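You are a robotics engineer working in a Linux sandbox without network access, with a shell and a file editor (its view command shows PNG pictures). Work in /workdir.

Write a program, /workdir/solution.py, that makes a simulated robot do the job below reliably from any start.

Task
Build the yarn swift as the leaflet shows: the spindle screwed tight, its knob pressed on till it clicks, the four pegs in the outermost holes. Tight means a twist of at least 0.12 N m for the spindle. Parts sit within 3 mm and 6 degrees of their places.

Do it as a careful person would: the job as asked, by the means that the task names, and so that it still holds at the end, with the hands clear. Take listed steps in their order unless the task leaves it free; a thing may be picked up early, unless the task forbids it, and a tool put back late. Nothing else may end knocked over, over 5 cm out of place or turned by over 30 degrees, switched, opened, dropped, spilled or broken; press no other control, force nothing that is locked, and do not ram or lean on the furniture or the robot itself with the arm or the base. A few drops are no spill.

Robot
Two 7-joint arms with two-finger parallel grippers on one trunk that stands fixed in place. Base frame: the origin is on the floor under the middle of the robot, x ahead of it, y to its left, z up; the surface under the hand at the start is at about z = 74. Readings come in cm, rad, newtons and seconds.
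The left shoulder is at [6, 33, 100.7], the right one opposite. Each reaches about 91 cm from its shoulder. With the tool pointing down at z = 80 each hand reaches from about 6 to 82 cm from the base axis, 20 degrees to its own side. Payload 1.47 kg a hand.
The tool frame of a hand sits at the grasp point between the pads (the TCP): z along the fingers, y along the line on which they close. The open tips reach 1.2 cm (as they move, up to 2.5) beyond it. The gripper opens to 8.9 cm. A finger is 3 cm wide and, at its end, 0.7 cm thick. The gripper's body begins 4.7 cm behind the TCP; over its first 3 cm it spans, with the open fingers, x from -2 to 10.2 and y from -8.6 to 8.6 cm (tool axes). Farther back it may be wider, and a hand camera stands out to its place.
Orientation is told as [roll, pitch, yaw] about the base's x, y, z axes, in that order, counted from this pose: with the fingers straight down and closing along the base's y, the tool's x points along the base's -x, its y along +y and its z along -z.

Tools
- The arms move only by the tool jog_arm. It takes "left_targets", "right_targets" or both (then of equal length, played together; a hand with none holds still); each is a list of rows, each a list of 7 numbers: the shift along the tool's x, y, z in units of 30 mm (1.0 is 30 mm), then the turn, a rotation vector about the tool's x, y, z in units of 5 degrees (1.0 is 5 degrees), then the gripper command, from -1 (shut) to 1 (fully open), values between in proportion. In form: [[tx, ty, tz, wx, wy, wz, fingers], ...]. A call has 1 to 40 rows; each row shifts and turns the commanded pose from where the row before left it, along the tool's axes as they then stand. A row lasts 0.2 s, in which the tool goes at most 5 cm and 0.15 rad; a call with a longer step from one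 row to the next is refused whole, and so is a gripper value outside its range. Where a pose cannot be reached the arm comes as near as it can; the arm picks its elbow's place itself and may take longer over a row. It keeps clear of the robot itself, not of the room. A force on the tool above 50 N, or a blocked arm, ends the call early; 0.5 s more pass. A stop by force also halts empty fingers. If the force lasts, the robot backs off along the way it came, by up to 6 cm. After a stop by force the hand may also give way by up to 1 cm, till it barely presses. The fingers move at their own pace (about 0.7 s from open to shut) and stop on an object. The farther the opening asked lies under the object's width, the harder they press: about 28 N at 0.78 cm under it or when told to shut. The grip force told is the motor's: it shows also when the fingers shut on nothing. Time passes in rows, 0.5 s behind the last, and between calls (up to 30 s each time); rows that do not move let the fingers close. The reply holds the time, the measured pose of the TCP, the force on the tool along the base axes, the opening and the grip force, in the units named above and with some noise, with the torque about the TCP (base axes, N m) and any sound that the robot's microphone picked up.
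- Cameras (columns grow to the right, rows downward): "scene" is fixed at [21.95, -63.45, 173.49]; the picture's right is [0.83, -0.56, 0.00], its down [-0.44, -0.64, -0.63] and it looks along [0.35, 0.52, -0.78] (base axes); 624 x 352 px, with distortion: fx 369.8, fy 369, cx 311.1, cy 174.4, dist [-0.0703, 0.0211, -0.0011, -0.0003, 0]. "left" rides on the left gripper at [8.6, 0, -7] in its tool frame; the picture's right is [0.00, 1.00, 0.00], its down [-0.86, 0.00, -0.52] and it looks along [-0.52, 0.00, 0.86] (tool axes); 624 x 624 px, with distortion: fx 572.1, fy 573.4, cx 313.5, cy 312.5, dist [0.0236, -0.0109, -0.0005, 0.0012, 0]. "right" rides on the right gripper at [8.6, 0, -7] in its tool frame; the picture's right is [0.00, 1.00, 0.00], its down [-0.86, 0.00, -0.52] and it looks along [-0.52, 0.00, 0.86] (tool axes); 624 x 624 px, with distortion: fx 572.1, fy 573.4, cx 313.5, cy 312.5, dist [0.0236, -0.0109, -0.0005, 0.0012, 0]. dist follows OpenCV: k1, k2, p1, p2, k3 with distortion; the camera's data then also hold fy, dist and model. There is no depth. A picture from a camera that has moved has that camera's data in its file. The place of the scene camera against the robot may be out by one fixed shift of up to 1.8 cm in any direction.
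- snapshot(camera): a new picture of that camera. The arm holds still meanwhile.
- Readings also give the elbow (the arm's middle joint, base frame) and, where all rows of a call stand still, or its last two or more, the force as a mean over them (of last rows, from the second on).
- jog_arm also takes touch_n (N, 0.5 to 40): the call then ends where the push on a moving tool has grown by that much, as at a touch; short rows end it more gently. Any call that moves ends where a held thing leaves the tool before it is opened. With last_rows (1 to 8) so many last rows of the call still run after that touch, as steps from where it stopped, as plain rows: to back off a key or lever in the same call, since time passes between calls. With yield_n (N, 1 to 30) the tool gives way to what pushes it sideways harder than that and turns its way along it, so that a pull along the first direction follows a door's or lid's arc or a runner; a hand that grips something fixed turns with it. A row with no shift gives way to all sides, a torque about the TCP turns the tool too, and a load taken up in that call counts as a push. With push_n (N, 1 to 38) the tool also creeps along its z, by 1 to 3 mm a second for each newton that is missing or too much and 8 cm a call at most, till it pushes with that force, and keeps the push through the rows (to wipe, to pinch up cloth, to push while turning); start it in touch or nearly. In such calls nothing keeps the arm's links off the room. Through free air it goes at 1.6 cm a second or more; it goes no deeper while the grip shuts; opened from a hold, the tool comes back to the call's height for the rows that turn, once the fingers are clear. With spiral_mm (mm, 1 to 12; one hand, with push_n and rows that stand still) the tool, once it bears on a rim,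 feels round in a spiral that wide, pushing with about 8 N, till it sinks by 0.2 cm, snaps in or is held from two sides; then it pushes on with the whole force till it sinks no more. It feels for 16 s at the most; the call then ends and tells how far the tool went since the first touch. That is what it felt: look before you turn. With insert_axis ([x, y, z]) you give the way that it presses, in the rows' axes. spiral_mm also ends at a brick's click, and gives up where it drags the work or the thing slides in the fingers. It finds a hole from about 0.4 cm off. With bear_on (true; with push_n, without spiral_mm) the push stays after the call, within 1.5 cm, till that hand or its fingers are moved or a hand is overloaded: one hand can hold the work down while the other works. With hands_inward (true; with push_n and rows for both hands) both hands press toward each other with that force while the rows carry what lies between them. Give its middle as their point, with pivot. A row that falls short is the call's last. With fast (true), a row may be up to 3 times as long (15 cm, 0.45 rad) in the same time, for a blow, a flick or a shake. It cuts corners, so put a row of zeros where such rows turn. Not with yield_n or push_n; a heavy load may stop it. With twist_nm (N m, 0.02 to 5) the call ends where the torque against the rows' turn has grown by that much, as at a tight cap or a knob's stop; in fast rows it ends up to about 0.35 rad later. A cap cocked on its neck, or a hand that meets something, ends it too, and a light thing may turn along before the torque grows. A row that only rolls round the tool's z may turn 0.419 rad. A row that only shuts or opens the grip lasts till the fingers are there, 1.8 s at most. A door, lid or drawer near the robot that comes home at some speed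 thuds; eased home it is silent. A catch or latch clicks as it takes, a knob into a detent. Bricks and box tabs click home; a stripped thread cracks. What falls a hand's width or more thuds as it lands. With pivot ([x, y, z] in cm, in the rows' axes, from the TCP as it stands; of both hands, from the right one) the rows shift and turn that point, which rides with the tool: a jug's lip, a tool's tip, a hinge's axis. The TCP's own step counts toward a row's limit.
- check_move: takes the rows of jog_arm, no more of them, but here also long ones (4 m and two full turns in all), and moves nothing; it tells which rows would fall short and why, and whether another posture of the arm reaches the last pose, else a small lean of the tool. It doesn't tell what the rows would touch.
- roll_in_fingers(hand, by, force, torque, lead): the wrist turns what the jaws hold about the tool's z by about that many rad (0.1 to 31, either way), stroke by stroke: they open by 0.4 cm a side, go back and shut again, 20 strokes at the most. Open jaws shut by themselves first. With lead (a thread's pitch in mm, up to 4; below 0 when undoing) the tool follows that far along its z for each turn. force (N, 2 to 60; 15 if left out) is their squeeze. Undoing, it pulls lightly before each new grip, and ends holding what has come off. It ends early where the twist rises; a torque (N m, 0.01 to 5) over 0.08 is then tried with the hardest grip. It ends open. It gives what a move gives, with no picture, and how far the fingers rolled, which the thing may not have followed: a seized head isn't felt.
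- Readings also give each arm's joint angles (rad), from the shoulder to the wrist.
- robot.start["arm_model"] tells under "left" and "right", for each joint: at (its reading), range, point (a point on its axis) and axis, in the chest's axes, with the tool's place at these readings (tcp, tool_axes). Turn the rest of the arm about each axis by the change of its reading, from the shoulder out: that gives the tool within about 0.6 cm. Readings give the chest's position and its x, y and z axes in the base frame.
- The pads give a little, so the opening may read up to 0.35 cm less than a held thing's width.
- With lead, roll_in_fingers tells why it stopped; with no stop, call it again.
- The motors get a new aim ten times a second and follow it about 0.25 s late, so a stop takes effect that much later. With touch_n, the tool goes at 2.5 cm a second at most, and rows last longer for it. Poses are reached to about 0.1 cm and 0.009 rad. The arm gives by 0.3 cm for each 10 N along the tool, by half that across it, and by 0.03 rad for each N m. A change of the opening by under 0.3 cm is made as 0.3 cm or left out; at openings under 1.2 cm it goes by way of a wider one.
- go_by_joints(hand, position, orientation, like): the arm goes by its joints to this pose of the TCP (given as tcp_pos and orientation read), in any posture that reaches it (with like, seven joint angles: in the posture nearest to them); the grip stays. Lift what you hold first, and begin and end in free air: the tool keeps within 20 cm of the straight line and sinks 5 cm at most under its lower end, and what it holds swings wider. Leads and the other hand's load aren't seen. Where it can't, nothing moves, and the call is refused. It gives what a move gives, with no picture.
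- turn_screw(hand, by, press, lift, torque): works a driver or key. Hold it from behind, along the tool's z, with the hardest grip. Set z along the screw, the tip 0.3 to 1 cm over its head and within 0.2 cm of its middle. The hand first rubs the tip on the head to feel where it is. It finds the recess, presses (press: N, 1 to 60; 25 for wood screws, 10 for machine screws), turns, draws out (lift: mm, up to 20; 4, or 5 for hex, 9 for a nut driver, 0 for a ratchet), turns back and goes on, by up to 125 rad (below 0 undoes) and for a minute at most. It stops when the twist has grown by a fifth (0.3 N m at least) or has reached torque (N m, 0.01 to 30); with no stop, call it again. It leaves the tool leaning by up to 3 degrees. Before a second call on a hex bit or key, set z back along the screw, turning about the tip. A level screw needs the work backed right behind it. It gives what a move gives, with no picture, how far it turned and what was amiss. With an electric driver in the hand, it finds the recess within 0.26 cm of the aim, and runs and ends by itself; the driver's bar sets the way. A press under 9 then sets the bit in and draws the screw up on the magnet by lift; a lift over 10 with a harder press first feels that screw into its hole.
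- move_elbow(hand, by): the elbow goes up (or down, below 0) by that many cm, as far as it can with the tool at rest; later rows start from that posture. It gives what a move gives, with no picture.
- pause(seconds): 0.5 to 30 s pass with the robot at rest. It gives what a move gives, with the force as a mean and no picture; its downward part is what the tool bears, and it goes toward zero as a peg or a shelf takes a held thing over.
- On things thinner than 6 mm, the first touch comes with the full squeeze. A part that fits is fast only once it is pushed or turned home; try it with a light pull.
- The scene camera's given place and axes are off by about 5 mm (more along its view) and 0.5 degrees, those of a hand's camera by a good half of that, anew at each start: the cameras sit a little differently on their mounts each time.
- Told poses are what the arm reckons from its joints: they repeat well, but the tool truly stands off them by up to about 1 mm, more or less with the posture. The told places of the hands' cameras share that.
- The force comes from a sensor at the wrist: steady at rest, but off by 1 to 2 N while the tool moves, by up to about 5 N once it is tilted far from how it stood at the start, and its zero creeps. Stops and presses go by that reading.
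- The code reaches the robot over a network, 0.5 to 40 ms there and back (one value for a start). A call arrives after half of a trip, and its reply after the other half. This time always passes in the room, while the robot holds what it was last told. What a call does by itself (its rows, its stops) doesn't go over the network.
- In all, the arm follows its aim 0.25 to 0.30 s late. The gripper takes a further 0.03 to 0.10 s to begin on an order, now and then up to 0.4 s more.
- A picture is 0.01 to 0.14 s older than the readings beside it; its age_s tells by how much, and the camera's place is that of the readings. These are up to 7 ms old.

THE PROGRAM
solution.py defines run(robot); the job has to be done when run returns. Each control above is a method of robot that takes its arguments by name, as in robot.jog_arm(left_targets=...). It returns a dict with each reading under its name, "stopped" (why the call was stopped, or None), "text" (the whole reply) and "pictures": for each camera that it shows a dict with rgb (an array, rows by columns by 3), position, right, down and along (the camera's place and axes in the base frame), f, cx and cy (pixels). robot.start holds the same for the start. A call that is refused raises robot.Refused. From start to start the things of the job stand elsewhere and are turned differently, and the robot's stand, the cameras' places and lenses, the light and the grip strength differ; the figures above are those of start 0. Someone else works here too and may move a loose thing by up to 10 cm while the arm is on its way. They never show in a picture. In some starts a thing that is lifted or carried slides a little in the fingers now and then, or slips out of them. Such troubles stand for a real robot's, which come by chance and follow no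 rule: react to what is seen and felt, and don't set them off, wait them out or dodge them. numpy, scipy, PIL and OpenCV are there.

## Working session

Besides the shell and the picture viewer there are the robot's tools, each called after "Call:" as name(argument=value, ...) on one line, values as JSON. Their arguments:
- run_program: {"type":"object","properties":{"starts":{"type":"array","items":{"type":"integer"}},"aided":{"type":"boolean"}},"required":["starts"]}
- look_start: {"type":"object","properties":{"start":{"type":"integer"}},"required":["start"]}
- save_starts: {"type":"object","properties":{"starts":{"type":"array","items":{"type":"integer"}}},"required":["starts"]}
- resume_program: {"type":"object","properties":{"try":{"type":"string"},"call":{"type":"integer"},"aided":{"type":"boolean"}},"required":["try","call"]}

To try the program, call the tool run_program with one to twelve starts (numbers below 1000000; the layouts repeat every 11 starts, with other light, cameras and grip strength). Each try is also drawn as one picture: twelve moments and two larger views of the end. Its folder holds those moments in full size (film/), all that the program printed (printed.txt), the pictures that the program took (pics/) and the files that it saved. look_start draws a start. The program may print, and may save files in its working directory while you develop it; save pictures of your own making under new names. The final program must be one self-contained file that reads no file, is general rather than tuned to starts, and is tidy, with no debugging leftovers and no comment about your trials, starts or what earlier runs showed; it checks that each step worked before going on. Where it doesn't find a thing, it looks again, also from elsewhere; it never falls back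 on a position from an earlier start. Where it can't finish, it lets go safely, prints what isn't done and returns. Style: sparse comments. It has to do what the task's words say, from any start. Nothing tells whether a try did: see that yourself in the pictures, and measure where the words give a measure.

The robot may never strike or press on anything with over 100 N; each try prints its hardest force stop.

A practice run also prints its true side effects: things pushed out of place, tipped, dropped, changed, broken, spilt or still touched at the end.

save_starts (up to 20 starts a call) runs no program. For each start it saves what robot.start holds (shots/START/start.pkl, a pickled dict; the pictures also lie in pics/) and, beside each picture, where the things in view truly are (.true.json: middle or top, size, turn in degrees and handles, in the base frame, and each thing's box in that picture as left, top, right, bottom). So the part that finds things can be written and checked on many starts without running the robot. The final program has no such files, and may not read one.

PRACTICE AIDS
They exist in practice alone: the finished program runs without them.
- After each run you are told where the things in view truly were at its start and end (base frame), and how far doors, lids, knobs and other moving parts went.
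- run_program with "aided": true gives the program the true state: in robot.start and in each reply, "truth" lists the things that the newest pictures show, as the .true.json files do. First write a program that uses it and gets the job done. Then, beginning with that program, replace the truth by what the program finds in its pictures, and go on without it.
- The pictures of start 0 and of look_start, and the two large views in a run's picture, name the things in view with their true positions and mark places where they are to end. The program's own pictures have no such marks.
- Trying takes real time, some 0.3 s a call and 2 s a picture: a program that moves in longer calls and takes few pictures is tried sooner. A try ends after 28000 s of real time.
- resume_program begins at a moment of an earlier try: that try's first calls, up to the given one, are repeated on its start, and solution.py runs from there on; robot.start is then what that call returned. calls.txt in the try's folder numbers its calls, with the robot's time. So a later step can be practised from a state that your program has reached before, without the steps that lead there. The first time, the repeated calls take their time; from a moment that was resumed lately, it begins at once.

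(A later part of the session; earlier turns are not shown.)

```bash
cd /workdir && cat src/g_plan.py src/h_cell.py
```

```text
# ---------------------------------------------------------------- grips and routes

HOVER, SPARE, HOP, FAIR = 4.5, 0.9, 2.5, 5.0
# Where on the pads a part is held: offset across the fingers, distance from their tips, and cost.
PADS = [(0, 1.3, 0), (0, 0.7, 0.3), (0.8, 0.6, 0.8), (-0.8, 0.6, 0.8), (1.0, 0.45, 1.5), (-1.0, 0.45, 1.5)]
RING_PADS = [(0, 0.3, 0), (0.9, 0.15, 0.8), (-0.9, 0.15, 0.8), (1.1, 0.05, 1.4), (-1.1, 0.05, 1.4)]
BAR_PADS = [(0, 0.72, 0), (0, 0.45, 0.4), (0, 0.15, 1.0)]
SLIGHT, STEEP, ACROSS = (0, 10, 20, 30), (0, 15, 30, 45), (30, 40, 50, 60, 75, 90, 110, 130)
# For each part: (x, z) of the contact, width there, the tool's angles to the part's axis, pads, and cost.
HOLDS = {
    "cross foot": [((x, 0.9), 3.6, SLIGHT, BAR_PADS, 0.5 * (abs(x) - 3.8)) for x in (-7, -3.8, 3.8, 7)],
    "blue arm": [((x, 0.9), 3.0, SLIGHT, BAR_PADS, 0.7 * (abs(x) - 3.5)) for x in (-7, -3.5, 3.5, 7)],
    "washer": [((0, 0.42), 4.1, SLIGHT + (45, 60), RING_PADS, 0)],
    "hub disc": [((0, 0.42), 3.4, SLIGHT + (45, 60), RING_PADS, 0)],
    "spindle": [((0, 5.6), 1.4, (0, 15) + ACROSS, PADS, 0), ((0, 2.6), 3.0, ACROSS, PADS, 0.6)],
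    "knob": [((0, 0.9), 2.7, range(0, 180, 15), PADS[1:4], -0.3)],
    "peg": [((0, 8.6), 2.0, STEEP, PADS[:2], 0), ((0, 4.7), 1.3, ACROSS, PADS, 0), ((0, 6.0), 1.3, ACROSS, PADS[:2], 0.2),
            ((0, 8.6), 2.0, ACROSS[3:], PADS[1:], 2.5), ((0, 1.7), 2.4, ACROSS[2:], PADS[1:], 2.5)],
    "crank pin": [((0, 4.6), 0.8, (0, 15) + ACROSS, PADS, 0), ((0, 4.0), 0.8, ACROSS, RING_PADS[:3], 1.5),
                  ((0, 1.8), 1.8, ACROSS, PADS[1:], 2)],
    "crank grip": [((0, 2.0), 2.1, STEEP + (60, 75, 90), PADS, 0)],
}
HOLDS["white arm"] = HOLDS["blue arm"]


class Grips:
    """Ways to hold a part: the tool's poses in the part's frame, with their widths and costs."""

    def __init__(self, poses, widths, costs):
        self.poses, self.widths, self.costs = poses, np.array(widths), np.array(costs, float)
        self.sideways = np.abs(stack(poses)[1][:, 2, 2]) < 0.8


@functools.lru_cache(None)
def grips_of(kind):
    found = []
    for (x, z), width, angles, pads, cost in HOLDS[kind]:
        balls = hand_balls(round(width + SPARE, 1))
        tilts = sorted({side * a * DEG for a in angles for side in (-1, 1)})
        for tilt, (offset, depth, pad_cost) in itertools.product(tilts, pads):
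            for R in [tool_axes(0, tilt)] + [tool_axes(np.pi, tilt)] * (not SHAPES[kind].round):
                tool = Pose([x, 0, z] - R @ [offset, 0, finger_reach(width) - depth], R)
                centres = np.concatenate([tool.back(distance)(balls[:, :3]) for distance in (0, 1, 2, 3)])
                if (SHAPES[kind].distance(centres) - np.tile(balls[:, 3], 4)).min() > 0.25:
                    found.append((tool, width, cost + pad_cost))
    return Grips(*zip(*found))


def equivalents(kind, pose):
    """The poses in which a part fills the same room; those of a round part begin with its y level."""
    if not SHAPES[kind].round:
        return [pose] if kind == "white arm" else [pose, pose @ level([0, 0, 0], np.pi)]
    across = np.cross(Z, pose.axis) if norm(pose.axis[:2]) > 0.12 else np.cross(pose.axis, X)
    first = Pose(pose.p, np.c_[np.cross(unit(across), pose.axis), unit(across), pose.axis])
    ends = [first]
    if kind in ("washer", "hub disc", "crank grip"):
        ends.append(first.turned(turn(np.pi * unit(across)), first(SHAPES[kind].middle)))
    return [end @ level([0, 0, 0], spin) for end in ends for spin in np.arange(24) * np.pi / 12]


def strain(arm, p, R):
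    """How hard tool poses are for the arm, by its reach, its last joint and the other arm's base."""
    wrist, roll = arm.chain.rough(p, R)
    far, roll = norm(wrist), np.abs(roll)
    apart = norm((p - 25 * R[..., 2] - arm.chain.shoulder * [1, -1, 1])[..., :2])
    cost = sum((np.maximum(excess, 0) / scale) ** 2
               for excess, scale in ((far - 58, 5), (36 - far, 6), (roll - 2, 0.5), (30 - apart, 6)))
    return np.where((far < 63.5) & (roll < 2.5) & (apart > 22), cost + 0.06 * roll ** 2, np.inf)


def way_out(entry, slide=np.zeros(3)):
    """The shifts through which a gripped part is taken away: just off the ground, along the slide, and up."""
    along = [0.45 * Z + share * slide for share in np.linspace(0, 1, int(np.ceil(norm(slide) / 1.5)) + 1)]
    return np.array(along + [slide + up * Z for up in np.arange(1.5, max(entry + 3, 6.5), 1.5)])


def slides(thing, things):
    """Level shifts, shortest first, after which the part can be lifted clear of the arms above it."""
    points = thing.pose(thing.shape.points[spaced(len(thing.shape.points), 300)])
    others = [other for other in things if other is not thing]
    above = [other for other in others if "arm" in other.kind and other.pose.p[2] > max(thing.middle[2], BOARD_TOP + 3)]
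    ways = [heading(i * np.pi / 6) for i in range(12)]
    for length in (0, 1.5, 3, 4.5, 7, 10):
        for way in list(ways) if length else [X]:
            gaps = clearance(points + way_out(0, length * way)[:, None], 0, above)
            if gaps.min() > 0.4 and not length:
                yield np.zeros(3)
            elif gaps.min() > 0.4 and clearance(points + way_out(0, length * way)[1:, None], 0, others).min() > 0.1:
                ways = [other for other in ways if other is not way or length < 4]
                yield length * way


def crowding(p, R, width, shifts, things, ease):
    """A cost for how close the hand comes to things on its ways in and out; infinite where it would touch."""
    shut, wide = hand_balls(round(width, 1)), hand_balls(round(width + SPARE, 1))
    steps = [(shut, 0, 0 * Z), (wide, 0, 0 * Z), (wide, 0, 0.45 * Z)]
    steps += [(wide, back, 0.2 * Z) for back in (1.5, 3, HOVER)] + [(shut, 0, shift) for shift in shifts]
    cost, live = np.zeros(len(p)), np.arange(len(p))
    for balls, back, shift in steps:
        if len(live):
            centres = placed(balls, p[live] - back * R[live, :, 2] + shift, R[live])
            gap = clearance(centres, balls[:, 3] + 0.4 * (balls[:, 3] > 1) - ease, things, 0.6)
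            tight = np.where(gap < 0.14, np.inf, 12 * (0.6 - gap) ** 2) if shift[2] else np.where(gap < 0.04, np.inf, 0)
            cost[live] = np.maximum(cost[live], tight)
            live = live[np.isfinite(cost[live])]
    return cost


def efforts(arms, p, R, widths, shifts, things, ease=0.0):
    """For each arm, the cost of working at each of the tool poses."""
    lean, slant = np.arccos(np.clip(-R[:, 2, 2], -1, 1)), np.abs(R[:, 2, 1])
    posture = np.where((lean < 75 * DEG) & (slant < 0.72), (lean / 0.9) ** 2 + 5 * slant ** 2, np.inf)
    costs = np.array([posture + np.maximum(strain(arm, p, R), strain(arm, p - HOVER * R[..., 2], R)) for arm in arms])
    for width in np.unique(widths):
        live = np.flatnonzero(np.isfinite(costs.min(0)) & (widths == width))
        costs[:, live] += crowding(p[live], R[live], width, shifts, things, ease)
    return costs


class Stances:
    """For each arm and grip, the best tool pose that holds a part at a pose, and its cost."""

    def __init__(self, arms, thing, grips, pose, entry, things, favour=None, ease=0.0, slide=np.zeros(3)):
        things = [other for other in things if other is not thing]
        (frame_p, frame_R), (grip_p, grip_R) = stack(equivalents(thing.kind, pose)), stack(grips.poses)
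        p, R = placed(grip_p, frame_p, frame_R).reshape(-1, 3), (frame_R[:, None] @ grip_R).reshape(-1, 3, 3)
        costs = efforts(arms, p, R, np.tile(grips.widths, len(frame_p)), way_out(entry, slide), things, ease)
        for arm, cost in zip(arms, costs):
            if favour:
                cost += favour(arm, p, R)
            table = cost.reshape(len(frame_p), -1)
            table[np.argsort(np.argsort(table, 0), 0) > 2] = np.inf
            live = np.flatnonzero(np.isfinite(cost))
            if len(live):
                cost[live[~arm.reaches(p[live], R[live], things)]] = np.inf
        costs = costs.reshape(len(arms), len(frame_p), -1)
        self.costs, self.best = costs.min(1), costs.argmin(1) * len(grip_p) + np.arange(len(grip_p))
        self.p, self.R = p, R

    def tool(self, arm, grip):
        return Pose(self.p[self.best[arm, grip]], self.R[self.best[arm, grip]])


def pickup(arms, thing, things, favour=None):
    """The least cost of picking a part up, the stances, and the slide that they are made for."""
    options = []
    for slide in itertools.islice(slides(thing, things), 10):
        here = Stances(arms, thing, grips_of(thing.kind), thing.pose, thing.entry, things, favour, slide=slide)
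        options.append(((here.costs + grips_of(thing.kind).costs).min() + 0.2 * norm(slide), here, slide))
        if options[-1][0] < FAIR:
            break
    return min(options, key=lambda option: option[0], default=(np.inf, None, None))


def nudges(arms, thing, things):
    """Ways (cost, arm, tool's pose, slide) to shove a part into the open with the shut fingertips."""
    shape, others = thing.shape, [other for other in things if other is not thing]
    points, tips = thing.pose(shape.points[spaced(len(shape.points), 200)]), hand_balls(0.0)
    tips, floor = tips[tips[:, 2] > 0], points[:, 2].min()
    anchors = np.unique((thing.pose(shape.middle * np.array([[0.3], [1], [1.7]])) * [1, 1, 0]).round(), axis=0)
    frames = np.array([turn(Z * yaw * DEG) @ turn(Y * lean * DEG) @ TOOL_DOWN @ turn(Z * roll * DEG) for yaw in range(0, 360, 15)
                       for lean in (0, 20, 40, 55) for roll in range(0, 360 if lean else 1, 90)])
    ends = placed(tips, np.zeros((len(frames), 3)), frames)
    lowest = ends[..., 2] - tips[:, 3] < (ends[..., 2] - tips[:, 3]).min(1, keepdims=True) + 0.1
    nose = np.sum((ends - tips[:, 3:] * Z) * lowest[..., None], 1) / lowest.sum(1)[:, None]
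    for way in (heading(i * np.pi / 6) for i in range(12)):
        shifts = np.arange(0.5, 7.1, 0.5)[:, None] * way
        free = np.cumprod(clearance(points + 0.2 * Z + shifts[:, None], 0, others) > 0) * on_table(thing.middle + shifts, 8)
        if free.sum() < 3:
            continue
        room = np.array([np.mean(clearance((points + shift)[:, None] + 4 * Z, 0, others[1:], 5)) for shift in shifts])
        slide = shifts[np.argmax(free * (room - 0.05 * norm(shifts)) * (norm(shifts) > 1.4))]
        after = min(pickup(arms, thing.at(thing.pose.moved(slide)), others)[0], 9) - room[np.argmin(norm(shifts - slide))]
        for retreat, cost in (-way, 0), (unit(Z - way), 1), (unit(Z - 0.3 * way), 2.5):
            p = ((anchors + (floor + 0.3) * Z)[:, None] - nose).reshape(-1, 3)
            R = np.tile(frames, (len(anchors), 1, 1))
            for _ in range(25):
                gaps = (shape.distance(thing.pose.local(placed(tips, p, R))) - tips[:, 3]).min(1)
                p = p + (np.maximum(0.1 - gaps, 0.1) * (gaps < 0.05))[:, None] * retreat
            costs = efforts(arms, p, R, np.zeros(len(p)), way_out(0, slide), others) + np.where(gaps < 0.3, 0, np.inf)
            for arm, row in zip(arms, costs):
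                best = np.argsort(row)[:8]
                for i in best[np.isfinite(row[best]) & arm.reaches(p[best], R[best], others)][:1]:
                    yield after + cost + row[i], arm, Pose(p[i] - 0.35 * retreat[2] * Z, R[i]), slide


class Station:
    """A place for a part on a support; entry is how far the part goes into it or onto it."""

    def __init__(self, support, local, entry=0.0, cost=0.0, rocks=False):
        self.support, self.local, self.entry, self.cost, self.rocks = support, local, entry, cost, rocks

    @property
    def pose(self):
        return self.support.pose @ self.local

    @property
    def mouth(self):
        return self.pose.p + self.entry * Z


def footprint_gap(thing, other):
    """The distance between two things as seen from above."""
    hulls = [cv2.convexHull(np.float32(t.pose(t.shape.points)[:, :2])) for t in (thing, other)]
    return min(-cv2.pointPolygonTest(hull, point.tolist(), True) for hull, points in (hulls, hulls[::-1])
               for point in np.linspace(points[:, 0], np.roll(points[:, 0], 1, 0), 12).reshape(-1, 2))


def waypoints(thing, things):
    """Stations, clear of the swift, where a part may wait or be gripped anew."""
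    kind, shape, board = thing.kind, thing.shape, things[0]
    others = [other for other in things[1:] if other is not thing]
    holes = [(other, Pose([x, 0, top])) for other in others if not other.shape.round
             for x, radius, _, top in other.shape.bores if radius == 0.54 and ("rack" in other.kind or abs(x) == 9.5)]
    holes = [(rack, mouth) for rack, mouth in holes if not overlap(Thing("knob", rack.pose @ mouth.moved(0.3 * Z)), others, 0)]
    headings = [turn(Z * yaw) for yaw in np.arange(8) * np.pi / 4]
    stations, rests = [], [(turn(Z * np.pi / 2), 8, 0.0)]
    if kind in ("peg", "crank pin", "spindle"):
        depth = 2.0 if kind == "spindle" else 1.5
        stations = [Station(rack, mouth.moved(-depth * Z), depth) for rack, mouth in holes if "rack" in rack.kind]
        rests = [(R @ turn(Y * RESTS[kind][1] * DEG), 2, 1.0) for R in headings]
    elif kind == "knob":
        holes.sort(key=lambda hole: (hole[0].pose @ hole[1]).p[0])
        cradles = [R @ turn(Y * tilt * DEG) for R in headings for tilt in (80, 105)]
        stations = [Station(rack, mouth @ Pose(1.29 * Z - R @ KNOB_CENTRE, R)) for rack, mouth in holes[:3] for R in cradles]
    if kind in ("knob", "washer", "hub disc"):
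        rests += [(R @ turn(Y * 25 * DEG), 1, 0.5) for R in headings]
    for R, count, cost in rests:
        offset = R @ shape.middle * [1, 1, 0] + (shape.points @ R[2]).min() * Z
        spots = [Station(board, Pose([x, y, 0] - offset, R), cost=cost + extra)
                 for y in (0, -8, 8, -16, 16, -26, 26) for x, extra in ((-22.5, 0), (-27, 0.7))]
        free = (spot for spot in spots if all(footprint_gap(thing.at(spot.pose), other) > 3 for other in others))
        stations += itertools.islice(free, count)
    return stations


class Route:
    """The cheapest way of a part to one of its goals, by way of other stations if need be."""

    def __init__(self, arms, thing, goals, things, direct=False):
        self.arms, self.thing, self.goals, self.things, self.grips = arms, thing, goals, things, grips_of(thing.kind)
        self.stations, self.tables, self.widened = [], [], direct
        self.add(goals)

    def add(self, stations):
        self.stations += stations
        self.tables += [Stances(self.arms, self.thing, self.grips, station.pose, station.entry, self.things).costs
                        for station in stations]
        hops = np.array([self.hops(table, station.pose).min((1, 2)) for station, table in zip(self.stations, self.tables)])
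        self.onward = np.where(np.arange(len(hops)) < len(self.goals), 0.0, np.inf)
        for _ in range(3):
            self.onward = np.minimum(self.onward, HOP + (hops + self.onward).min(1))

    def hops(self, table, pose):
        """The cost of carrying the part from the pose to each station, for each arm and grip."""
< truncated lines 258-282 >
...b disc", "knob",
         "crank grip", "spindle", "crank pin"]
SHIFT = [0.2, 0.2, 0.1, 1e-4, 1e-4, 1e-4]
IN_HAND = [0.05, 0.03, 0.05, 0.015, 0.03, 0.015]
IN_HOLE = [0.1, 0.1, 0.1, 0.04, 0.04, 0.02]


def overlook(arm, x, y, swivel=0.0, distance=42):
    R = tool_axes(np.pi + swivel * arm.side, (25 if x > 50 else 10) * DEG)
    return Pose([x, y, BOARD_TOP] - R @ CAMERA([0, 0, distance]), R)


def overlooks(arm, swivel=0.0, distance=42):
    """Poses from which the arm's camera covers its half of the table."""
    spots = (70, 50), (70, 28), (70, 6), (45, 6), (45, 28), (45, 50)
    return [overlook(arm, x, y * arm.side, swivel, distance) for x, y in spots]


def showing(views, thing, others):
    """The views that show enough of the thing to judge it."""
    return [view for view in views if len(view.outline(thing, others)[0]) >
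            min(150, 0.5 * len(thing.shape.contour(thing.pose.local(view.pose.p))[0]))]


def sweep(things, views, turns, about, shifts, others=()):
    """The best score and motion of the things as one body, among all these turns about a point and shifts."""
    trials = []
    for R in turns:
        motion = Pose().turned(R, about)
        moved = [thing.at(motion @ thing.pose) for thing in things]
        scores = merit(sum(evidence(thing, shifts, view, moved + list(others)) for thing in moved for view in views))
        trials.append((scores.max(), motion.moved(shifts[np.argmax(scores)])))
    return max(trials, key=lambda trial: trial[0])


def move(things, motion):
    for thing in things:
        thing.pose = motion @ thing.pose


class Cell:
    """The two arms and what is known of the things on the table."""

    def __init__(self, robot):
        self.robot, self.reading, self.heard = robot, robot.start, ""
        self.arms = [Arm(self, name) for name in ("left", "right")]
        self.parts = [Thing(kind, Pose([*TABLE_MIDDLE, TABLE])) for kind in PARTS]
        self.things, self.lost, self.refuted = [], list(self.parts), []
        self.foot = self.parts[0]
        self.base, self.rotor = [self.foot], []

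    @property
    def free(self):
        """The parts that lie about."""
        taken = self.base + self.rotor + [arm.held for arm in self.arms]
        return [thing for thing in self.things if thing.loose and thing not in taken]

    def but(self, *things):
        return [thing for thing in self.things if thing not in things]

    @property
    def nearest_arm(self):
        return min(self.arms, key=lambda arm: norm(self.foot.pose.p - arm.chain.shoulder))

    def make_way_for(self, arm):
        for other in self.arms:
            if other is not arm and other.pose.gap(other.rest)[0] > 5:
                other.glide(other.rest)

    def lose(self, thing):
        self.things.remove(thing)
        self.lost.append(thing)
        if thing in self.rotor:
            self.rotor.remove(thing)

    def refute(self, thing):
        self.refuted.append(thing.at(thing.pose))
        self.lose(thing)

    def survey(self):
        for arm in self.arms:
            arm.jump(arm.rest)
        views = []
        for arm in self.arms:
            pictures = []
            for pose in overlooks(arm):
                arm.travel(pose, OPEN)
                pictures.append(arm.picture())
                if len(pictures) == 1:
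                    fingers = [arm.view(pictures[0])]
                    for opening in 6.6, 4.4, 2.2:
                        arm.fingers(opening)
                        fingers.append(arm.view())
                    arm.mount = camera_mount(fingers)
            arm.tint = white_balance([arm.view(picture) for picture in pictures])
            views += [arm.view(picture) for picture in pictures]
        self.things += find_board(views)
        register(views, self.things)
        self.seek(views, SURE)
        self.search(views)

    def seek(self, views, least):
        """Takes the lost parts back among the known things as far as the pictures show them."""
        for thing in list(self.lost):
            if thing.station and thing.station.entry and self.on_station(thing, views) > least:
                self.lost.remove(thing)
                self.things.append(thing)
        for kind in sorted({thing.kind for thing in self.lost}, key=PARTS.index):
            wanted = [thing for thing in self.lost if thing.kind == kind]
            for found in find(kind, views, self.things, len(wanted), least, self.refuted):
                thing = min(wanted, key=lambda thing: norm(thing.middle - found.middle))
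                thing.pose, thing.entry, thing.station = found.pose, 0.0, None
                wanted.remove(thing)
                self.lost.remove(thing)
                self.things.append(thing)

    def search(self, views=()):
        """Looks for the lost parts, first around their last places, then all over the table and from other sides."""
        views = list(views)
        for swivel, distance in [(0.0, 42)][len(views):] + [(0.7, 36), (-0.7, 39)]:
            spots = [(arm, pose) for arm in self.arms for pose in overlooks(arm, swivel, distance)
                     if self.lost and arm.reaches(*stack([pose]), self.things)[0] and arm.room([pose], self.things)[0] > 1]
            spots.sort(key=lambda spot: norm(spot[1](CAMERA([0, 0, distance])) - self.lost[0].middle))
            for batch in spots[:3], spots[3:]:
                if not self.lost:
                    return
                for arm, pose in sorted(batch, key=lambda spot: spot[0].name):
                    arm.travel(pose, OPEN)
                    views.append(arm.view())
                    register(views[-1:], self.things)
                self.follow_swift(views[-len(batch):])
                self.review(views[-len(batch):])
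                self.seek(views, SURE)
            self.seek(views, LIKELY)
        if self.lost:
            raise Stuck(f"the {self.lost[0].kind} is nowhere to be seen")

    def on_station(self, thing, views):
        """Fits a part to the pictures on the way into its station; returns how well they agree."""
        station, others, trials = thing.station, self.but(thing), []
        heights = np.arange(0, station.entry + 0.3, 0.1)[:, None] * Z
        for shifts in heights, (heights[:, None] + grid(X, Y, 0.45, 0.15)).reshape(-1, 3):
            trial = thing.at(station.pose)
            if trials or agreement(trial, views, others) < SURE:
                trial.pose = best_shift(trial, shifts, views, others)[1]
            fit([trial], views, IN_HOLE, (8, 5, 3), others)
            trials.append((agreement(trial, views, others), trial.pose))
            if trials[-1][0] > SURE:
                break
        quality, pose = max(trials, key=lambda pair: pair[0])
        if quality > LIKELY:
            thing.pose, thing.entry = pose, max(station.mouth[2] - pose.p[2], 0.01)
        return quality

    def follow_swift(self, views):
        """Brings the base, which may slide, and the rotor, which turns on it, up to date; False if they are gone."""
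        def refit():
            fit(group, shaded, [play, play, 0.08, 1e-4, 1e-4, 0.05], (14, 9, 6, 4, 3), self.things, Pose(self.foot.pose.p))
            sums = sum(close_evidence(thing, shaded, self.things) for thing in group[:2])
            return merit(sums) if sums[1] > 70 and sums[3] > 15 else 1.0

        for group, play in (self.base, 0.3), (self.rotor, 0.05):
            if self.foot in self.things and group:
                hub, before, shaded = self.foot.pose.p, group[0].pose, [view.shaded() for view in views]
                quality = refit()
                if quality < 0.4:
                    span, shifts = (45, grid(X, Y, 11, 0.35)) if group is self.base else (90, np.zeros((1, 3)))
                    turns = [turn(Z * yaw * DEG) for yaw in np.arange(-span, span + 1, 1.5)]
                    score, motion = sweep(group[:2], shaded, turns, hub, shifts, self.base if group is self.rotor else ())
                    fitted = group[0].pose
                    move(group, motion)
                    swept = refit() if score > LIKELY else 0.0
                    if swept < max(quality + 0.15, 0.45):
                        move(group, (fitted if quality > 0.2 else before) @ group[0].pose.inv())
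                        if quality < 0.2:
                            return False
                # The base cannot rise, nor the rotor leave its hub: what looks like that is the arm's error.
                error = (before.p - group[0].pose.p) * (Z if group is self.base else 1)
                move(group + views, Pose(error))
                if group is self.base:
                    move(self.rotor, Pose(self.foot.pose.p - hub))
        return True

    def review(self, views, focus=None):
        """Checks the loose parts in view against the pictures; those that are not where they were count as lost."""
        for thing in self.free + self.rotor[2:]:
            steep = [view for view in views if view.commands(thing.middle)]
            seeing = views if thing is focus else showing(steep, thing, self.things)
            if seeing and (thing is focus or agreement(thing, seeing, self.things) < 0.4):
                before, refit = thing.pose, shifted if thing.kind == "knob" else settled
                quality = self.on_station(thing, seeing) if thing.entry else refit(thing, seeing, self.things)
                if quality < (0.4 if thing is focus else LIKELY):
                    thing.pose = before
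                    self.refute(thing)

    def check_hold(self, arm, view):
        """Corrects how the part sits in the fingers by the picture, and blanks the part out of it."""
        pads, expected = view.tool @ Pose([0, 0, finger_reach(arm.span) - 0.7]), arm.held.at(view.tool @ arm.hold)
        views, sight, trials = [view.shaded().baring(expected)], unit(pads.p - view.pose.p), []
        # A slide along the line of sight hardly shows, so only slides across it, down, or out of the fingers are tried.
        ways = np.array([np.cross(pads.R[:, 1], sight), pads.axis, Z - pads.R[:, 1] * pads.R[2, 1]])
        slides = (ways * np.arange(-1.2, 1.21, 0.06)[:, None, None]).reshape(-1, 3)
        least = close_evidence(expected, views)[1]
        for doubt, axis, most in (0.0, X, 0), (0.1, X, 0), (0.18, X, 7), (0.24, Y, 20):
            trial = expected.at(expected.pose)
            if doubt:
                turns = [turn(pads.R @ axis * tilt * DEG) for tilt in range(-most, most + 1, 2)]
                move([trial], sweep([trial], views, turns, pads.p, slides)[1])
            fit([trial], views, IN_HAND, (8, 5, 3), frame=pads)
            sums, slide = close_evidence(trial, views), (trial.pose @ expected.pose.inv())(pads.p) - pads.p
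            trials.append((merit(np.maximum(sums, [0, 0.85 * least, 0, 0])) - doubt - 0.3 * abs(slide @ sight), trial))
            if trials[-1][0] > 0.65 or doubt and trial.kind == "knob":
                break
        thing = max(trials, key=lambda pair: pair[0])[1]
        arm.hold = view.tool.inv() @ thing.pose
        view.open = view.open * (1 - cv2.dilate(view.silhouettes([thing]), disc(4)))

    def correct(self, arm, views, things, reaches, window=None):
        """Shifts the views, and the arm's reckoning with them, so that the things lie where they are known to."""
        copies = [thing.at(thing.pose) for thing in things]
        point = arm.pose.p if window is None else window
        parts = [(view if window is None else view.around(window, 3.0)).shaded() for view in views]
        move(views, fit(copies, parts, SHIFT, reaches, copies + self.but(arm.held, *things), Pose(point)).inv())
        arm.trust(views[-1])

    def beside(self, arm, hover, opening):
        """A pose for a second picture: to one side of the hover pose, and higher than a standing peg."""
        things, poses = self.but(arm.held), []
        balls = arm.balls(None if arm.held else round(opening, 1))
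        for side, up in itertools.product((8, -8, 5, -5), (0, 3)):
            pose = hover.back(2).moved(side * hover.R[:, 1])
            while (pose(balls[:, :3])[:, 2] - balls[:, 3]).min() < ABOVE_PEGS:
                pose = pose.back(0.5).moved(0.15 * Z)
            poses.append(pose.back(up))
        p, R = stack(poses)
        costs = strain(arm, p, R) + np.repeat([0, 0, 1.5, 1.5], 2) + np.tile([0, 0.7], 4) + 0.01 * norm(p - arm.pose.p)
        costs[(clearance(placed(balls, p, R), balls[:, 3], things) < 1.2) | ~arm.reaches(p, R, things)] = np.inf
        return poses[np.argmin(costs)] if np.isfinite(costs.min()) else hover.back(3)

    def look(self, arm, poses, opening=None):
        """Takes pictures from the poses and squares the arm's reckoning with the things that lie still."""
        views = []
        for pose in poses:
            arm.travel(pose, opening)
            views.append(arm.view())
            if arm.held:
                self.check_hold(arm, views[-1])
        self.correct(arm, views, self.but(arm.held, *self.base, *self.rotor), (10, 6, 4, 3))
        return views

    def overview(self, arm):
        """Pictures of the whole swift from above."""
        x, y, _ = self.foot.pose.p
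        views = self.look(arm, [overlook(arm, x + 3, y + side * arm.side) for side in (8, -6)])
        if not self.follow_swift(views):
            raise Trouble("the swift is not to be seen")
        return views

    def inspect(self, arm, poses, opening=None, focus=None):
        """Takes close pictures and brings the things up to date with them."""
        views = self.look(arm, poses, opening)
        if not self.follow_swift(views):
            self.overview(arm)
            raise Moved("the swift has moved")
        arm.trust(views[-1])
        self.review([view.shaded() for view in views], focus)
        self.seek(views, SURE)
        return views

    def examine(self, knob):
        """Looks at the knob from three sides to tell which way it faces."""
        options = []
        for lean, arm in itertools.product((0, 15 * DEG, 30 * DEG), self.arms):
            outward = knob.middle - arm.chain.shoulder
            frames = [tool_axes(np.arctan2(outward[1], outward[0]) + np.pi, lean) @ turn(Z * roll) for roll in (-2, 0, 2)]
            poses = [Pose(knob.middle - R @ CAMERA([0, 0, 26]), R) for R in frames]
            p, R = stack(poses)
            good = np.isfinite(strain(arm, p, R)) & arm.reaches(p, R, self.things) & (arm.room(poses, self.things, OPEN) > 1)
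            options.append((good.sum() - lean - 0.01 * norm(outward), arm, list(itertools.compress(poses, good))))
        _, arm, poses = max(options, key=lambda option: option[0])
        views = [self.inspect(arm, [pose], OPEN)[0].shaded() for pose in poses]
        if views and knob in self.things:
            self.review(views, knob)
        if views and knob in self.things:
            knob.pose = knob_facing(knob, views, self.but(knob))
```

```bash
cd /workdir && cat src/a_head.py src/c_world.py src/d_arm.py
```

```text
"""Builds the yarn swift of the leaflet with two arms and their hand cameras. Lengths are in cm."""
import contextlib
import copy
import functools
import itertools

import cv2
import numpy as np
from scipy.optimize import linprog
from scipy.spatial.transform import Rotation

DEG = np.pi / 180
X, Y, Z = np.eye(3)
TOOL_DOWN = np.diag([-1.0, 1.0, -1.0])
TABLE, BOARD_TOP, ABOVE_PEGS = 74.0, 74.9, 85.3
TABLE_MIDDLE, TABLE_HALF = np.array([65.0, 0.0]), np.array([36.0, 66.0])
OPEN, LINK_RADIUS = 8.9, 6.0
LIKELY, SURE = 0.3, 0.55


# ---------------------------------------------------------------- geometry

def unit(v):
    return v / np.maximum(np.linalg.norm(v, axis=-1, keepdims=True), 1e-12)


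def norm(v):
    return np.linalg.norm(v, axis=-1)


def turn(vector):
    return Rotation.from_rotvec(vector).as_matrix()


def turn_of(matrix):
    return Rotation.from_matrix(matrix).as_rotvec()


def angle(a, b):
    return np.arccos(np.clip(np.sum(unit(a) * unit(b), axis=-1), -1, 1))


def swing(a, b):
    """The shortest turn that takes direction a to b."""
    axis = np.cross(a, b)
    if norm(axis) < 1e-9:
        axis = np.cross(a, X if abs(a[0]) < 0.9 else Y)
    return turn(unit(axis) * angle(a, b))


def wrap(a, period=2 * np.pi):
    return (a + period / 2) % period - period / 2


def heading(yaw):
    return np.array([np.cos(yaw), np.sin(yaw), 0.0])


def grid(one, other, reach, step):
    steps = np.arange(-round(reach / step), round(reach / step) + 1) * step
    return (steps[:, None, None] * one + steps[:, None] * other).reshape(-1, 3)


class Pose:
    def __init__(self, p=(0, 0, 0), R=None):
        self.p = np.array(p, float)
        self.R = np.eye(3) if R is None else np.array(R, float)

    def __matmul__(self, other):
        return Pose(self(other.p), self.R @ other.R)

    def __call__(self, points):
        return np.asarray(points) @ self.R.T + self.p

    def local(self, points):
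        return (np.asarray(points) - self.p) @ self.R

    def inv(self):
        return Pose(-self.R.T @ self.p, self.R.T)

    def moved(self, shift):
        return Pose(self.p + shift, self.R)

    def back(self, distance):
        return self.moved(-distance * self.axis)

    def turned(self, R, about):
        return Pose(about + R @ (self.p - about), R @ self.R)

    def toward(self, other, share):
        return Pose(self.p + share * (other.p - self.p), turn(share * turn_of(other.R @ self.R.T)) @ self.R)

    def gap(self, other):
        return norm(self.p - other.p), norm(turn_of(self.R @ other.R.T))

    @property
    def axis(self):
        return self.R[:, 2]

    @property
    def yaw(self):
        return np.arctan2(self.R[1, 0], self.R[0, 0])


def level(p, yaw=0.0):
    return Pose(p, turn(Z * yaw))


CAMERA = Pose([8.64, 0, -7], turn(-Y * np.arcsin(0.51716)) @ turn(Z * np.pi / 2))


# ---------------------------------------------------------------- things and room

class Trouble(Exception):
    """A step did not go as planned; the message tells what was seen or felt."""


class Moved(Trouble):
    """The swift was found away from where it had been."""


class Stuck(Trouble):
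    """A part is not to be found or not to be reached."""


class Thing:
    def __init__(self, kind, pose, loose=True, shape=None):
        self.kind, self.shape, self.pose, self.loose = kind, shape or SHAPES[kind], pose, loose
        self.entry, self.station = 0.0, None

    def at(self, pose):
        return Thing(self.kind, pose, self.loose)

    @property
    def middle(self):
        return self.pose(self.shape.middle)


def clearance(centres, radii, things, cap=2.0):
    """The least gap between each set of balls (centres [..., ball, 3]) and the things or the table."""
    radii = np.broadcast_to(radii, centres.shape[:-1])
    gap = np.minimum(centres[..., 2] - TABLE - radii, cap)
    flat = centres.reshape(-1, 3)
    low, high = flat.min(0) - radii.max() - cap, flat.max(0) + radii.max() + cap
    for thing in things:
        box = thing.pose(thing.shape.corners)
        if (box.min(0) > high).any() or (box.max(0) < low).any():
            continue
        near = centres[..., 2] - radii - box[:, 2].max() < gap
        local = thing.pose.local(centres[near])
        gap[near] = np.minimum(gap[near], thing.shape.distance(local) - radii[near])
    return gap.min(-1)


def finger_reach(width):
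    """How far the fingertips stand beyond the TCP."""
    return np.sqrt(5.5 ** 2 - (width / 2 - 0.9) ** 2) - 2.94


@functools.lru_cache(None)
def hand_balls(width):
    """Balls (x, y, z, radius) that cover the hand in the tool frame; the fingers' come first."""
    y, z = width / 2, finger_reach(width)
    finger = [(x, y + 0.35, z - back, 0.35) for x in (-1.22, -0.6, 0, 0.6, 1.22) for back in np.arange(0.33, 4, 0.57)]
    finger += [(x, y + 0.35, z - 0.13, 0.13) for x in (-1.38, 1.38)]
    finger += [(x, y + 0.95, z - back, 0.45) for x in (-0.4, 0.4) for back in (1.4, 2.1, 2.8, 3.5, 4.2)]
    hinge = np.array([y + 1.0, z - 4.8])
    knuckle = np.array([np.interp(width, [0, 4.4, 8.9], at) for at in ([4.7, 6.4, 8.0], [-4.3, -5.3, -6.8])])
    finger += [(x, *(hinge + share * ([2.0, -6.8] - hinge)), 0.7) for x in (-0.9, 0.9) for share in (0, 0.4)]
    finger += [(0, *(hinge + share * (knuckle - hinge)), 1.1) for share in (0.4, 0.7, 1)]
    body = [(x, y, -6.1, 1.7) for x in (-1.1, 1.1) for y in (-4.1, -2, 0, 2, 4.1)]
    body += [(0, y, -9.6, 3.5) for y in (-2.7, 0, 2.7)] + [(0, y, -13.8, 4.2) for y in (-1.9, 1.9)]
    body += [(0, 0, z, 4.7) for z in (-17.5, -21.5, -25.5)]
    body += [(9.0, 0, -8.1, 2.7), (6.3, 0, -10.0, 1.4), (4.5, 0, -11.2, 1.4), (-4.3, 0, -10.2, 2.9)]
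    finger = np.array(finger)
    return np.concatenate([finger, finger * [1, -1, 1, 1], body])


def placed(balls, p, R):
    """The centres of balls that ride with many tool poses."""
    return p[:, None] + balls[..., :3] @ R.transpose(0, 2, 1)


def stack(poses):
    return np.array([pose.p for pose in poses]), np.array([pose.R for pose in poses])


def line(start, end, step=1.0, step_turn=0.08):
    distance, twist = start.gap(end)
    count = int(max(1, np.ceil(distance / step), np.ceil(twist / step_turn)))
    return [start.toward(end, (i + 1) / count) for i in range(count)]


# ---------------------------------------------------------------- arms

class Chain:
    """The kinematics of one arm, for many postures at once."""

    def __init__(self, model, chest):
        self.at = np.array(model["at"])
        self.low, self.high = np.array(model["range"]).T + [[0.12], [-0.12]]
        self.low[3] = 0.72
        self.points, self.axes = chest(model["point"]), unit(np.array(model["axis"])) @ chest.R.T
        self.tool = chest @ Pose(model["tcp"], turn(turn_of(np.array(model["tool_axes"]).T)))
        self.cross = np.array([np.cross(np.eye(3), axis) for axis in self.axes])
        self.shoulder = self.points[1]

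    def forward(self, q):
        R, shift, points, axes = np.tile(np.eye(3), (len(q), 1, 1)), 0, [], []
        for change, point, axis, cross in zip((q - self.at).T[..., None, None], self.points, self.axes, self.cross):
            points.append(R @ point + shift)
            axes.append(R @ axis)
            R = R @ (np.eye(3) + np.sin(change) * cross + (1 - np.cos(change)) * (cross @ cross))
            shift = points[-1] - R @ point
        return R @ self.tool.p + shift, R @ self.tool.R, np.stack(points, 1), np.stack(axes, 1)

    def rough(self, p, R):
        """The wrist's place from the shoulder and the last joint's angle, roughly, with the elbow up."""
        z = R[..., 2]
        back = p - 24.7 * z - self.shoulder
        outward = unit(back * [1, 1, 0]) + 0.2 * Z
        outward = unit(outward - z * np.sum(outward * z, -1, keepdims=True))
        return back - 7.6 * outward, np.arctan2(-np.sum(outward * R[..., 1], -1), np.sum(outward * R[..., 0], -1))

    def solve(self, p, R, seed=None):
        """Elbow-up joint angles for tool poses, and by how much they miss (cm)."""
        wrist, roll = self.rough(p, R)
        q = np.tile([0, 0.6, 0, 1.4, 0, 1.0, 0] if seed is None else seed, (len(p), 1))
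        if seed is None:
            q[:, 0], q[:, 6] = np.arctan2(wrist[:, 1], wrist[:, 0]) * np.sign(self.axes[0, 2]), roll * self.roll_sign
        ease = np.array([1, 1, 0.3, 1, 1, 1, 1])
        for _ in range(24):
            q = np.clip(q, self.low, self.high)
            at, frame, points, axes = self.forward(q)
            error = np.hstack([(p - at) / 30, np.cross(frame, R, axis=1).sum(2) / 2])
            J = np.concatenate([np.cross(axes, at[:, None] - points) / 30, axes], 2) * ease[:, None]
            step = ease * (J @ np.linalg.solve(J.transpose(0, 2, 1) @ J + 0.002 * np.eye(6), error[..., None]))[..., 0]
            q = q + step / np.maximum(1, np.abs(step).max(1, keepdims=True) / 0.4)
        return np.clip(q, self.low, self.high), 30 * norm(error) + 30 * (np.sum(frame * R, (1, 2)) < 2)

    @property
    def roll_sign(self):
        return np.sign(self.axes[6] @ self.tool.axis)

    def link_balls(self, q):
        """The centres of balls of LINK_RADIUS that cover the wrist and the forearm."""
        points = self.forward(q)[2]
        return np.stack([points[:, 5] + share * (points[:, 3] - points[:, 5]) for share in (0, 0.25, 0.5, 1)], 1)


class Arm:
    def __init__(self, cell, name):
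        self.cell, self.name, self.side = cell, name, 1 if name == "left" else -1
        start = cell.reading
        chest = Pose(start["chest position"], turn(turn_of(np.array(start["chest axes"]).T)))
        self.chain = Chain(start["arm_model"][name], chest)
        self.opening, self.mount, self.tint = OPEN, CAMERA, np.ones(3)
        self.held = self.hold = None
        self.span, self.offset, self.balked = 0.0, np.zeros(3), []

    def read(self, key):
        return np.array(self.cell.reading[f"{self.name}_{key}"], float)

    @property
    def pose(self):
        """The tool's pose, corrected by the offset that the last close pictures showed."""
        axes = Rotation.from_euler("xyz", self.read("orientation")).as_matrix() @ TOOL_DOWN
        return Pose(self.read("tcp_pos") + self.offset, axes)

    @property
    def width(self):
        return round(float(np.clip(self.read("width"), 0, OPEN)), 1)

    def call(self, control, **arguments):
        try:
            self.cell.reading = getattr(self.cell.robot, control)(**arguments)
        except self.cell.robot.Refused as refusal:
            raise Trouble(f"the robot refused {control}: {refusal}") from None
        self.cell.heard += self.cell.reading["text"].partition("heard:")[2]
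        if self.held:
            self.held.pose = self.pose @ self.hold
        return self.cell.reading["stopped"]

    def rows(self, path, still=0):
        grip = float(np.clip(2 * self.opening / OPEN - 1, -1, 1))
        steps = [a.inv() @ b for a, b in zip([self.pose] + path, path)] + [Pose()] * still
        return [[*map(float, step.p / 3), *map(float, turn_of(step.R) / (5 * DEG)), grip] for step in steps]

    def follow(self, path, still=0, **options):
        """Runs through the poses; returns why it stopped early, if it did."""
        rows = self.rows(path, still)
        for i in range(0, len(rows), 40):
            stopped = self.call("jog_arm", **{f"{self.name}_targets": rows[i:i + 40]}, **options)
            if self.held and self.width < 0.55 * self.span:
                thing, self.held = self.held, None
                self.cell.lose(thing)
                raise Trouble(f"the {thing.kind} left the fingers")
            if stopped:
                return stopped
            aim = path[min(i + 39, len(path) - 1)] if path else self.pose
            if "push_n" not in options and self.pose.gap(aim) @ np.array([1, 10]) > 1.6:
                return f"the {self.name} arm fell short of its way"
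        return None

    def run(self, path, still=0):
        stopped = self.follow(path, still)
        if stopped:
            raise Trouble(stopped)

    def feel(self, goal, force=4.0, step=0.4):
        """Goes straight to the goal; returns whether a touch ended the way."""
        return bool(self.follow(line(self.pose, goal, step, 0.04), touch_n=force))

    def settle(self, goal, within=0.04):
        for _ in range(4):
            if self.pose.gap(goal) @ np.array([1, 3]) < within + 0.015:
                break
            self.run(line(self.pose, goal, 1.5), still=2)

    def fingers(self, opening):
        self.opening = opening
        return self.follow([], still=2)

    def balls(self, width=None):
        balls = hand_balls(self.width if width is None else width)
        if self.held:
            own = self.held.shape.balls
            balls = np.concatenate([balls, np.c_[self.hold(own[:, :3]), own[:, 3]]])
        return balls

    def room(self, path, things, width=None, cap=2.0):
        balls = self.balls(width)
        return clearance(placed(balls, *stack(path)), balls[:, 3], things, cap)

    def reaches(self, p, R, things=()):
        q, miss = self.chain.solve(p, R)
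        for pose in self.balked:
            miss[(norm(p - pose.p) < 5) & (np.sum(R * pose.R, (1, 2)) > 2.9)] = np.inf
        return (miss < 0.1) & (clearance(self.chain.link_balls(q), LINK_RADIUS, things) > 0)

    def corner(self, pose, height, things, width):
        """How far to back out of a pose before going straight up: that place, and the room on this way."""
        wanted, ways = min(self.room([pose], things, width)[0] - 0.15, 1.5), []
        for back in 0, 2.5, 5, 10:
            corner = pose.back(back)
            path = line(pose, corner) + line(corner, corner.moved(Z * max(height - corner.p[2], 0)))
            ways.append((corner, min(self.room(path, things, width).min(), wanted)))
            if ways[-1][1] >= wanted:
                break
        return max(ways, key=lambda way: way[1])

    def way(self, goal, things, width):
        """A free way to the goal, or None: up as far as needed, across by the joints, and down."""
        start, chain = self.pose, self.chain
        wanted = np.minimum(self.room([start, goal], things, width) - 0.15, 1.5)
        direct = line(start, goal, 1.0)
        if start.gap(goal) @ np.array([1, 30]) < 20 and self.reaches(*stack(direct)).all():
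            if self.room(direct, things, width).min() > wanted.min():
                return line(start, goal, 2.5)
        now, balls = self.read("joint angles"), self.balls(width)
        lowest = min(start.p[2], goal.p[2]) + 1
        if norm((goal.p - start.p)[:2]) > 15:
            lowest = max(lowest, ABOVE_PEGS + max(np.max(balls[:, 3] - balls[:, :3] @ pose.R[2]) for pose in (start, goal)))
        (out, room_out), (into, room_into) = (self.corner(pose, lowest, things, width) for pose in (start, goal))
        for height in np.arange(lowest, 119, 2.5) if room_into >= min(wanted[1], 0.2) else ():
            up, down = (pose.moved(Z * max(height - pose.p[2], 0)) for pose in (out, into))
            a = chain.solve(*stack([up]), seed=now)[0][0]
            b = chain.solve(*stack([down]), seed=chain.solve(*stack([goal]))[0][0])[0][0]
            q = a + np.linspace(0, 1, int(np.abs(b - a).max() / 0.02) + 2)[:, None] * (b - a)
            across = [Pose(p, R) for p, R in zip(*chain.forward(q)[:2])]
            legs = (line(out, across[0]), room_out - 0.15), (across, 1.5), (line(across[-1], into), room_into - 0.15)
            if (all(self.room(leg, things, width).min() > room for leg, room in legs)
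                    and clearance(chain.link_balls(q), LINK_RADIUS, things).min() > 0):
                corners = [start, out, across[0]], [across[-1], into, goal]
                rise, fall = ([pose for a, b in zip(three, three[1:]) if sum(a.gap(b)) > 0 for pose in line(a, b, 2.0)]
                              for three in corners)
                return rise + thin(across, 2.5 if self.held else 3.5) + fall
        return None

    def travel(self, goal, opening=None):
        """Goes to a pose in free air and comes to rest there."""
        self.cell.make_way_for(self)
        self.glide(goal, opening)

    def glide(self, goal, opening=None):
        things = [thing for thing in self.cell.things if thing is not self.held]
        if opening is not None and not self.held:
            if self.room([self.pose], things, round(opening, 1))[0] > 0.5:
                self.opening = opening
        width = self.width if self.held else round(max(self.opening, self.width), 1)
        path = self.way(goal, things, width)
        stopped = self.follow(path, still=3) if path else f"there is no free way for the {self.name} hand"
        if stopped:
            self.balked.append(goal)
            self.feel(self.pose.moved(Z * max(102 - self.pose.p[2], 0)), 10, 2.0)
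            if self.pose.p[2] > 97 and not self.held:
                self.jump(self.rest)
            raise Trouble(stopped)
        if opening is not None and abs(opening - self.opening) > 0.05 and not self.held:
            self.fingers(opening)
        elbow = self.chain.forward(self.chain.solve(*stack([goal]))[0])[2][0, 3]
        if norm(self.read("elbow") - elbow) > 8 and self.read("elbow")[2] < elbow[2] - 1:
            self.call("move_elbow", hand=self.name, by=float(elbow[2] - self.read("elbow")[2]))
            self.run(line(self.pose, goal), still=3)

    def jump(self, goal):
        """Goes by the joints into the elbow-up posture at a pose high above the table."""
        self.call("go_by_joints", hand=self.name, position=goal.p.tolist(),
                  orientation=Rotation.from_matrix(goal.R @ TOOL_DOWN).as_euler("xyz").tolist(),
                  like=self.chain.solve(*stack([goal]))[0][0].tolist())

    @property
    def rest(self):
        return Pose([50, 58 * self.side, 103], tool_axes(np.pi + 0.5 * self.side))

    def picture(self):
        return self.cell.robot.snapshot(camera=self.name)["pictures"][self.name], float(self.read("width"))

    def view(self, picture=None):
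        return View(*(picture or self.picture()), self.mount, self.tint)

    def trust(self, view):
        self.offset = view.pose.p - view.tool(self.mount.p)


def tool_axes(yaw, lean=0.0):
    return turn(Z * yaw) @ turn(Y * lean) @ TOOL_DOWN


def thin(path, step):
    """As few of the poses as make rows of the given pace."""
    kept = [path[0]]
    for pose, following in zip(path[1:], path[2:]):
        distance, twist = kept[-1].gap(following)
        if distance > step or twist > 0.04 * step:
            kept.append(pose)
    return kept[1:] + path[-1:]
```

```bash
cd /workdir && sed -n 250,280p src/g_plan.py; sed -n 1,10p src/h_cell.py; cat dev/t10.py; cat dev/restore.py; ls dev
```

```text
                        for station in stations]
        hops = np.array([self.hops(table, station.pose).min((1, 2)) for station, table in zip(self.stations, self.tables)])
        self.onward = np.where(np.arange(len(hops)) < len(self.goals), 0.0, np.inf)
        for _ in range(3):
            self.onward = np.minimum(self.onward, HOP + (hops + self.onward).min(1))

    def hops(self, table, pose):
        """The cost of carrying the part from the pose to each station, for each arm and grip."""
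        extras = np.array([station.cost + 2 * FAIR * station.rocks * self.grips.sideways for station in self.stations])
        costs = table + self.grips.costs + self.tables + extras[:, None]
        if self.thing.kind == "knob" and pose.axis[2] < 0.89:
            costs[[station.entry > 0 for station in self.stations]] = np.inf
        return costs

    def first_move(self, favour=None):
        """The arm, the tool's pose, the grip's index and the station for the next move, or None."""
        thing, self.cost = self.thing, np.inf
        cost, here, self.slide = pickup(self.arms, thing, self.things, favour)
        if not np.isfinite(cost):
            return None
        totals = self.hops(here.costs, thing.pose) + self.onward[:, None, None]
        if totals.min() > FAIR and not self.widened:
            self.widened = True
            self.add(waypoints(thing, self.things))
            totals = self.hops(here.costs, thing.pose) + self.onward[:, None, None]
        station, arm, grip = np.unravel_index(np.argmin(totals), totals.shape)
        self.cost = totals.min()
        return (self.arms[arm], here.tool(arm, grip), grip, self.stations[station]) if np.isfinite(self.cost) else None


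# ---------------------------------------------------------------- keeping track

PARTS = ["foot", "blue arm", "white arm", "cross foot", "peg", "peg", "peg", "peg", "washer", "hub disc", "knob",
         "crank grip", "spindle", "crank pin"]
SHIFT = [0.2, 0.2, 0.1, 1e-4, 1e-4, 1e-4]
IN_HAND = [0.05, 0.03, 0.05, 0.015, 0.03, 0.015]
IN_HOLE = [0.1, 0.1, 0.1, 0.04, 0.04, 0.02]

exec(open('/workdir/dev/maps.py').read().split("if __name__")[0]); exec(open('/workdir/dev/model1.py').read())
class C: reading={'chest position':[0,0,100.71],'chest axes':np.eye(3).tolist(),'arm_model':MODEL}
arms=[Arm(C,n) for n in('left','right')]
for k in HOLDS: print(k,len(grips_of(k).poses),end='; ')
print()
def show(tool): 
    return f"lean{angle(tool.axis,-Z)/DEG:.0f}{'u' if tool.R[2,0]>0 else 'd'}"
def bring(thing,goals,W):
    out=''
    t0=time.time(); r=Route(arms,thing,goals,W)
    for hop in range(6):
        m=r.first_move()
        if m is None: out+=' NO PLAN'; break
        arm,tool,g,st=m; G=r.grips
        dst=Stances([arm],thing,Grips([G.poses[g]],[G.widths[g]],[0]),st.pose,st.entry,W)
        out+=f" [{r.cost:.1f} {arm.name[0]} w{G.widths[g]} c{G.costs[g]:.1f} {show(tool)}>{show(dst.tool(0,0))}"+("" if st in goals else f" {st.support.kind} t{angle(st.pose.axis,Z)/DEG:.0f}")+"]"
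        thing.pose,thing.entry=st.pose,st.entry
        if thing.kind=='knob' and st.pose.axis[2]>.8: thing.pose=Pose(st.pose.p*[1,1,0]+74*Z) if st not in goals else st.pose
        if st in goals: break
    if m is None: thing.pose=goals[0].pose
    return out+f' {time.time()-t0:.0f}s', r
for s in map(int,sys.argv[1:]):
    W=world(s); get=lambda k:next(t for t in W if t.kind==k); foot=get('foot')
    if np.sin(foot.pose.yaw)>0: foot.pose=foot.pose@level([0,0,0],np.pi)
    print('--- layout',s%11,'y0 %.0f'%foot.pose.p[1])
    steps=[('cross foot',Station(foot,level([0,0,0],np.pi/2),2.4)),('spindle',Station(foot,Pose([0,0,1.15]),1.25)),('washer',Station(foot,Pose([0,0,3.7]),4.4)),
      ('blue arm',Station(foot,level([0,0,4.5],np.pi/4),3.6)),('white arm',Station(foot,level([0,0,4.5],-np.pi/4),3.6)),('hub disc',Station(foot,Pose([0,0,6.3]),1.8)),('knob',Station(foot,Pose([0,0,7.3]),0.8))]
    b,w=get('blue arm'),get('white arm')
    steps+=[('peg',Station(a,Pose([x,0,.3]),1.5)) for a,x in((w,-15.5),(w,15.5),(b,15.5),(b,-15.5))]+[('crank pin',Station(w,Pose([6,0,.3]),1.5)),('crank grip',Station(w,Pose([6,0,2.4]),4.1))]
    done=[foot]
    for kind,goal in steps:
        if kind=='peg' and goal.support is b and b.pose.R[0,0]<0: b.pose=b.pose@level([0,0,0],np.pi)
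        if not SHAPES[kind].round:
            ghost=Thing(kind,goal.pose)
            for o in W:
                if o.loose and o not in done and o.kind!=kind and o.kind!='blue arm' and footprint_gap(ghost,o)<6:
                    g=grips_of(o.kind); c=[(Stances(arms,o,g,o.pose,o.entry,T).costs+g.costs).min() for T in([t for t in W if t.kind!=kind],[t for t in W if t.kind!=kind]+[ghost])]
                    if footprint_gap(ghost,o)<.7 or c[1]>c[0]+2:
                        print('   park',o.kind,'gap %.1f'%footprint_gap(ghost,o),np.array(c),bring(o,waypoints(o,W),W)[0])
        c=[t for t in W if t.kind==kind and t not in done]
        if len(c)>1:
            def cost(t):
                r=Route(arms,t,[goal],W); r.widened=True; r.first_move(); return r.cost
            c.sort(key=lambda t:(cost(t),-t.pose.p[1]))
        t=c[0]; tilt=angle(t.pose.axis,Z)/DEG
        o,r=bring(t,[goal],W); done.append(t)
        if r.cost>1.9 or o.count('[')!=1: print(f'{kind:10s} t{tilt:3.0f}',o,flush=True)
        if kind=='spindle': t.pose=t.pose.moved(-.75*Z)


def restore(c, st):
    c.things[:] = [Thing(k, Pose(p, R), False) for k, p, R in st['fixed']]
    c.lost[:] = [c.parts[i] for i in st['lost']]
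    for t, (p, R, e, s) in zip(c.parts, st['parts']):
        t.pose, t.entry = Pose(p, R), e
        if t not in c.lost: c.things.append(t)
    for t, (p, R, e, s) in zip(c.parts, st['parts']):
        if s: t.station = Station(min([o for o in c.things + c.lost if o.kind == s[0]], key=lambda o: norm(o.pose.p - s[1])), Pose(s[2], s[3]), s[4])
    c.base[:], c.rotor[:] = [c.parts[i] for i in st['base']], [c.parts[i] for i in st['rotor']]
    for a, d in zip(c.arms, st['arms']):
        a.mount, a.tint, a.offset, a.opening, a.span = Pose(*d['mount']), np.array(d['tint']), np.array(d['offset']), d['opening'], d['span']
        a.held, a.hold = (None if d['held'] is None else c.parts[d['held']]), d['hold'] and Pose(*d['hold'])
    c.facing = st.get('facing') or -np.pi / 2
    holes = [c.places[p] for p in c.pegs]
    for i, (s, p) in st.get('places', {}).items():
        if c.parts[i] in c.pegs: c.places[c.parts[i]] = next(h for h in holes if h.support is c.parts[s] and norm(h.local.p - p) < .1)
    for t in c.base[1:] + c.rotor: t.station = c.places[t]
    return c
base0.py
base1.py
build.py
e1.py
holds.py
lg.py
lib.py
m1.py
m10.py
m11.py
m2.py
m3.py
m4.py
m5.py
m6.py
m7.py
m8.py
m9.py
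maps.py
model1.py
mont.py
p1.py
p2.py
p3.py
p4.py
p5.py
pb.py
restore.py
rp.py
showlog.py
sum.py
svshow.py
svshow2.py
t1.py
t10.py
t11.py
t12.py
t13.py
t14.py
t15.py
t16.py
t17.py
t18.py
t19.py
t2.py
t20.py
t21.py
t22.py
t23.py
t24.py
t3.py
t30.py
t31.py
t32.py
t33.py
t34.py
t4.py
t5.py
t6.py
t7.py
t8.py
t9.py
vis0.py
wrap.py
x1.py
x2.py
zoom.py
```

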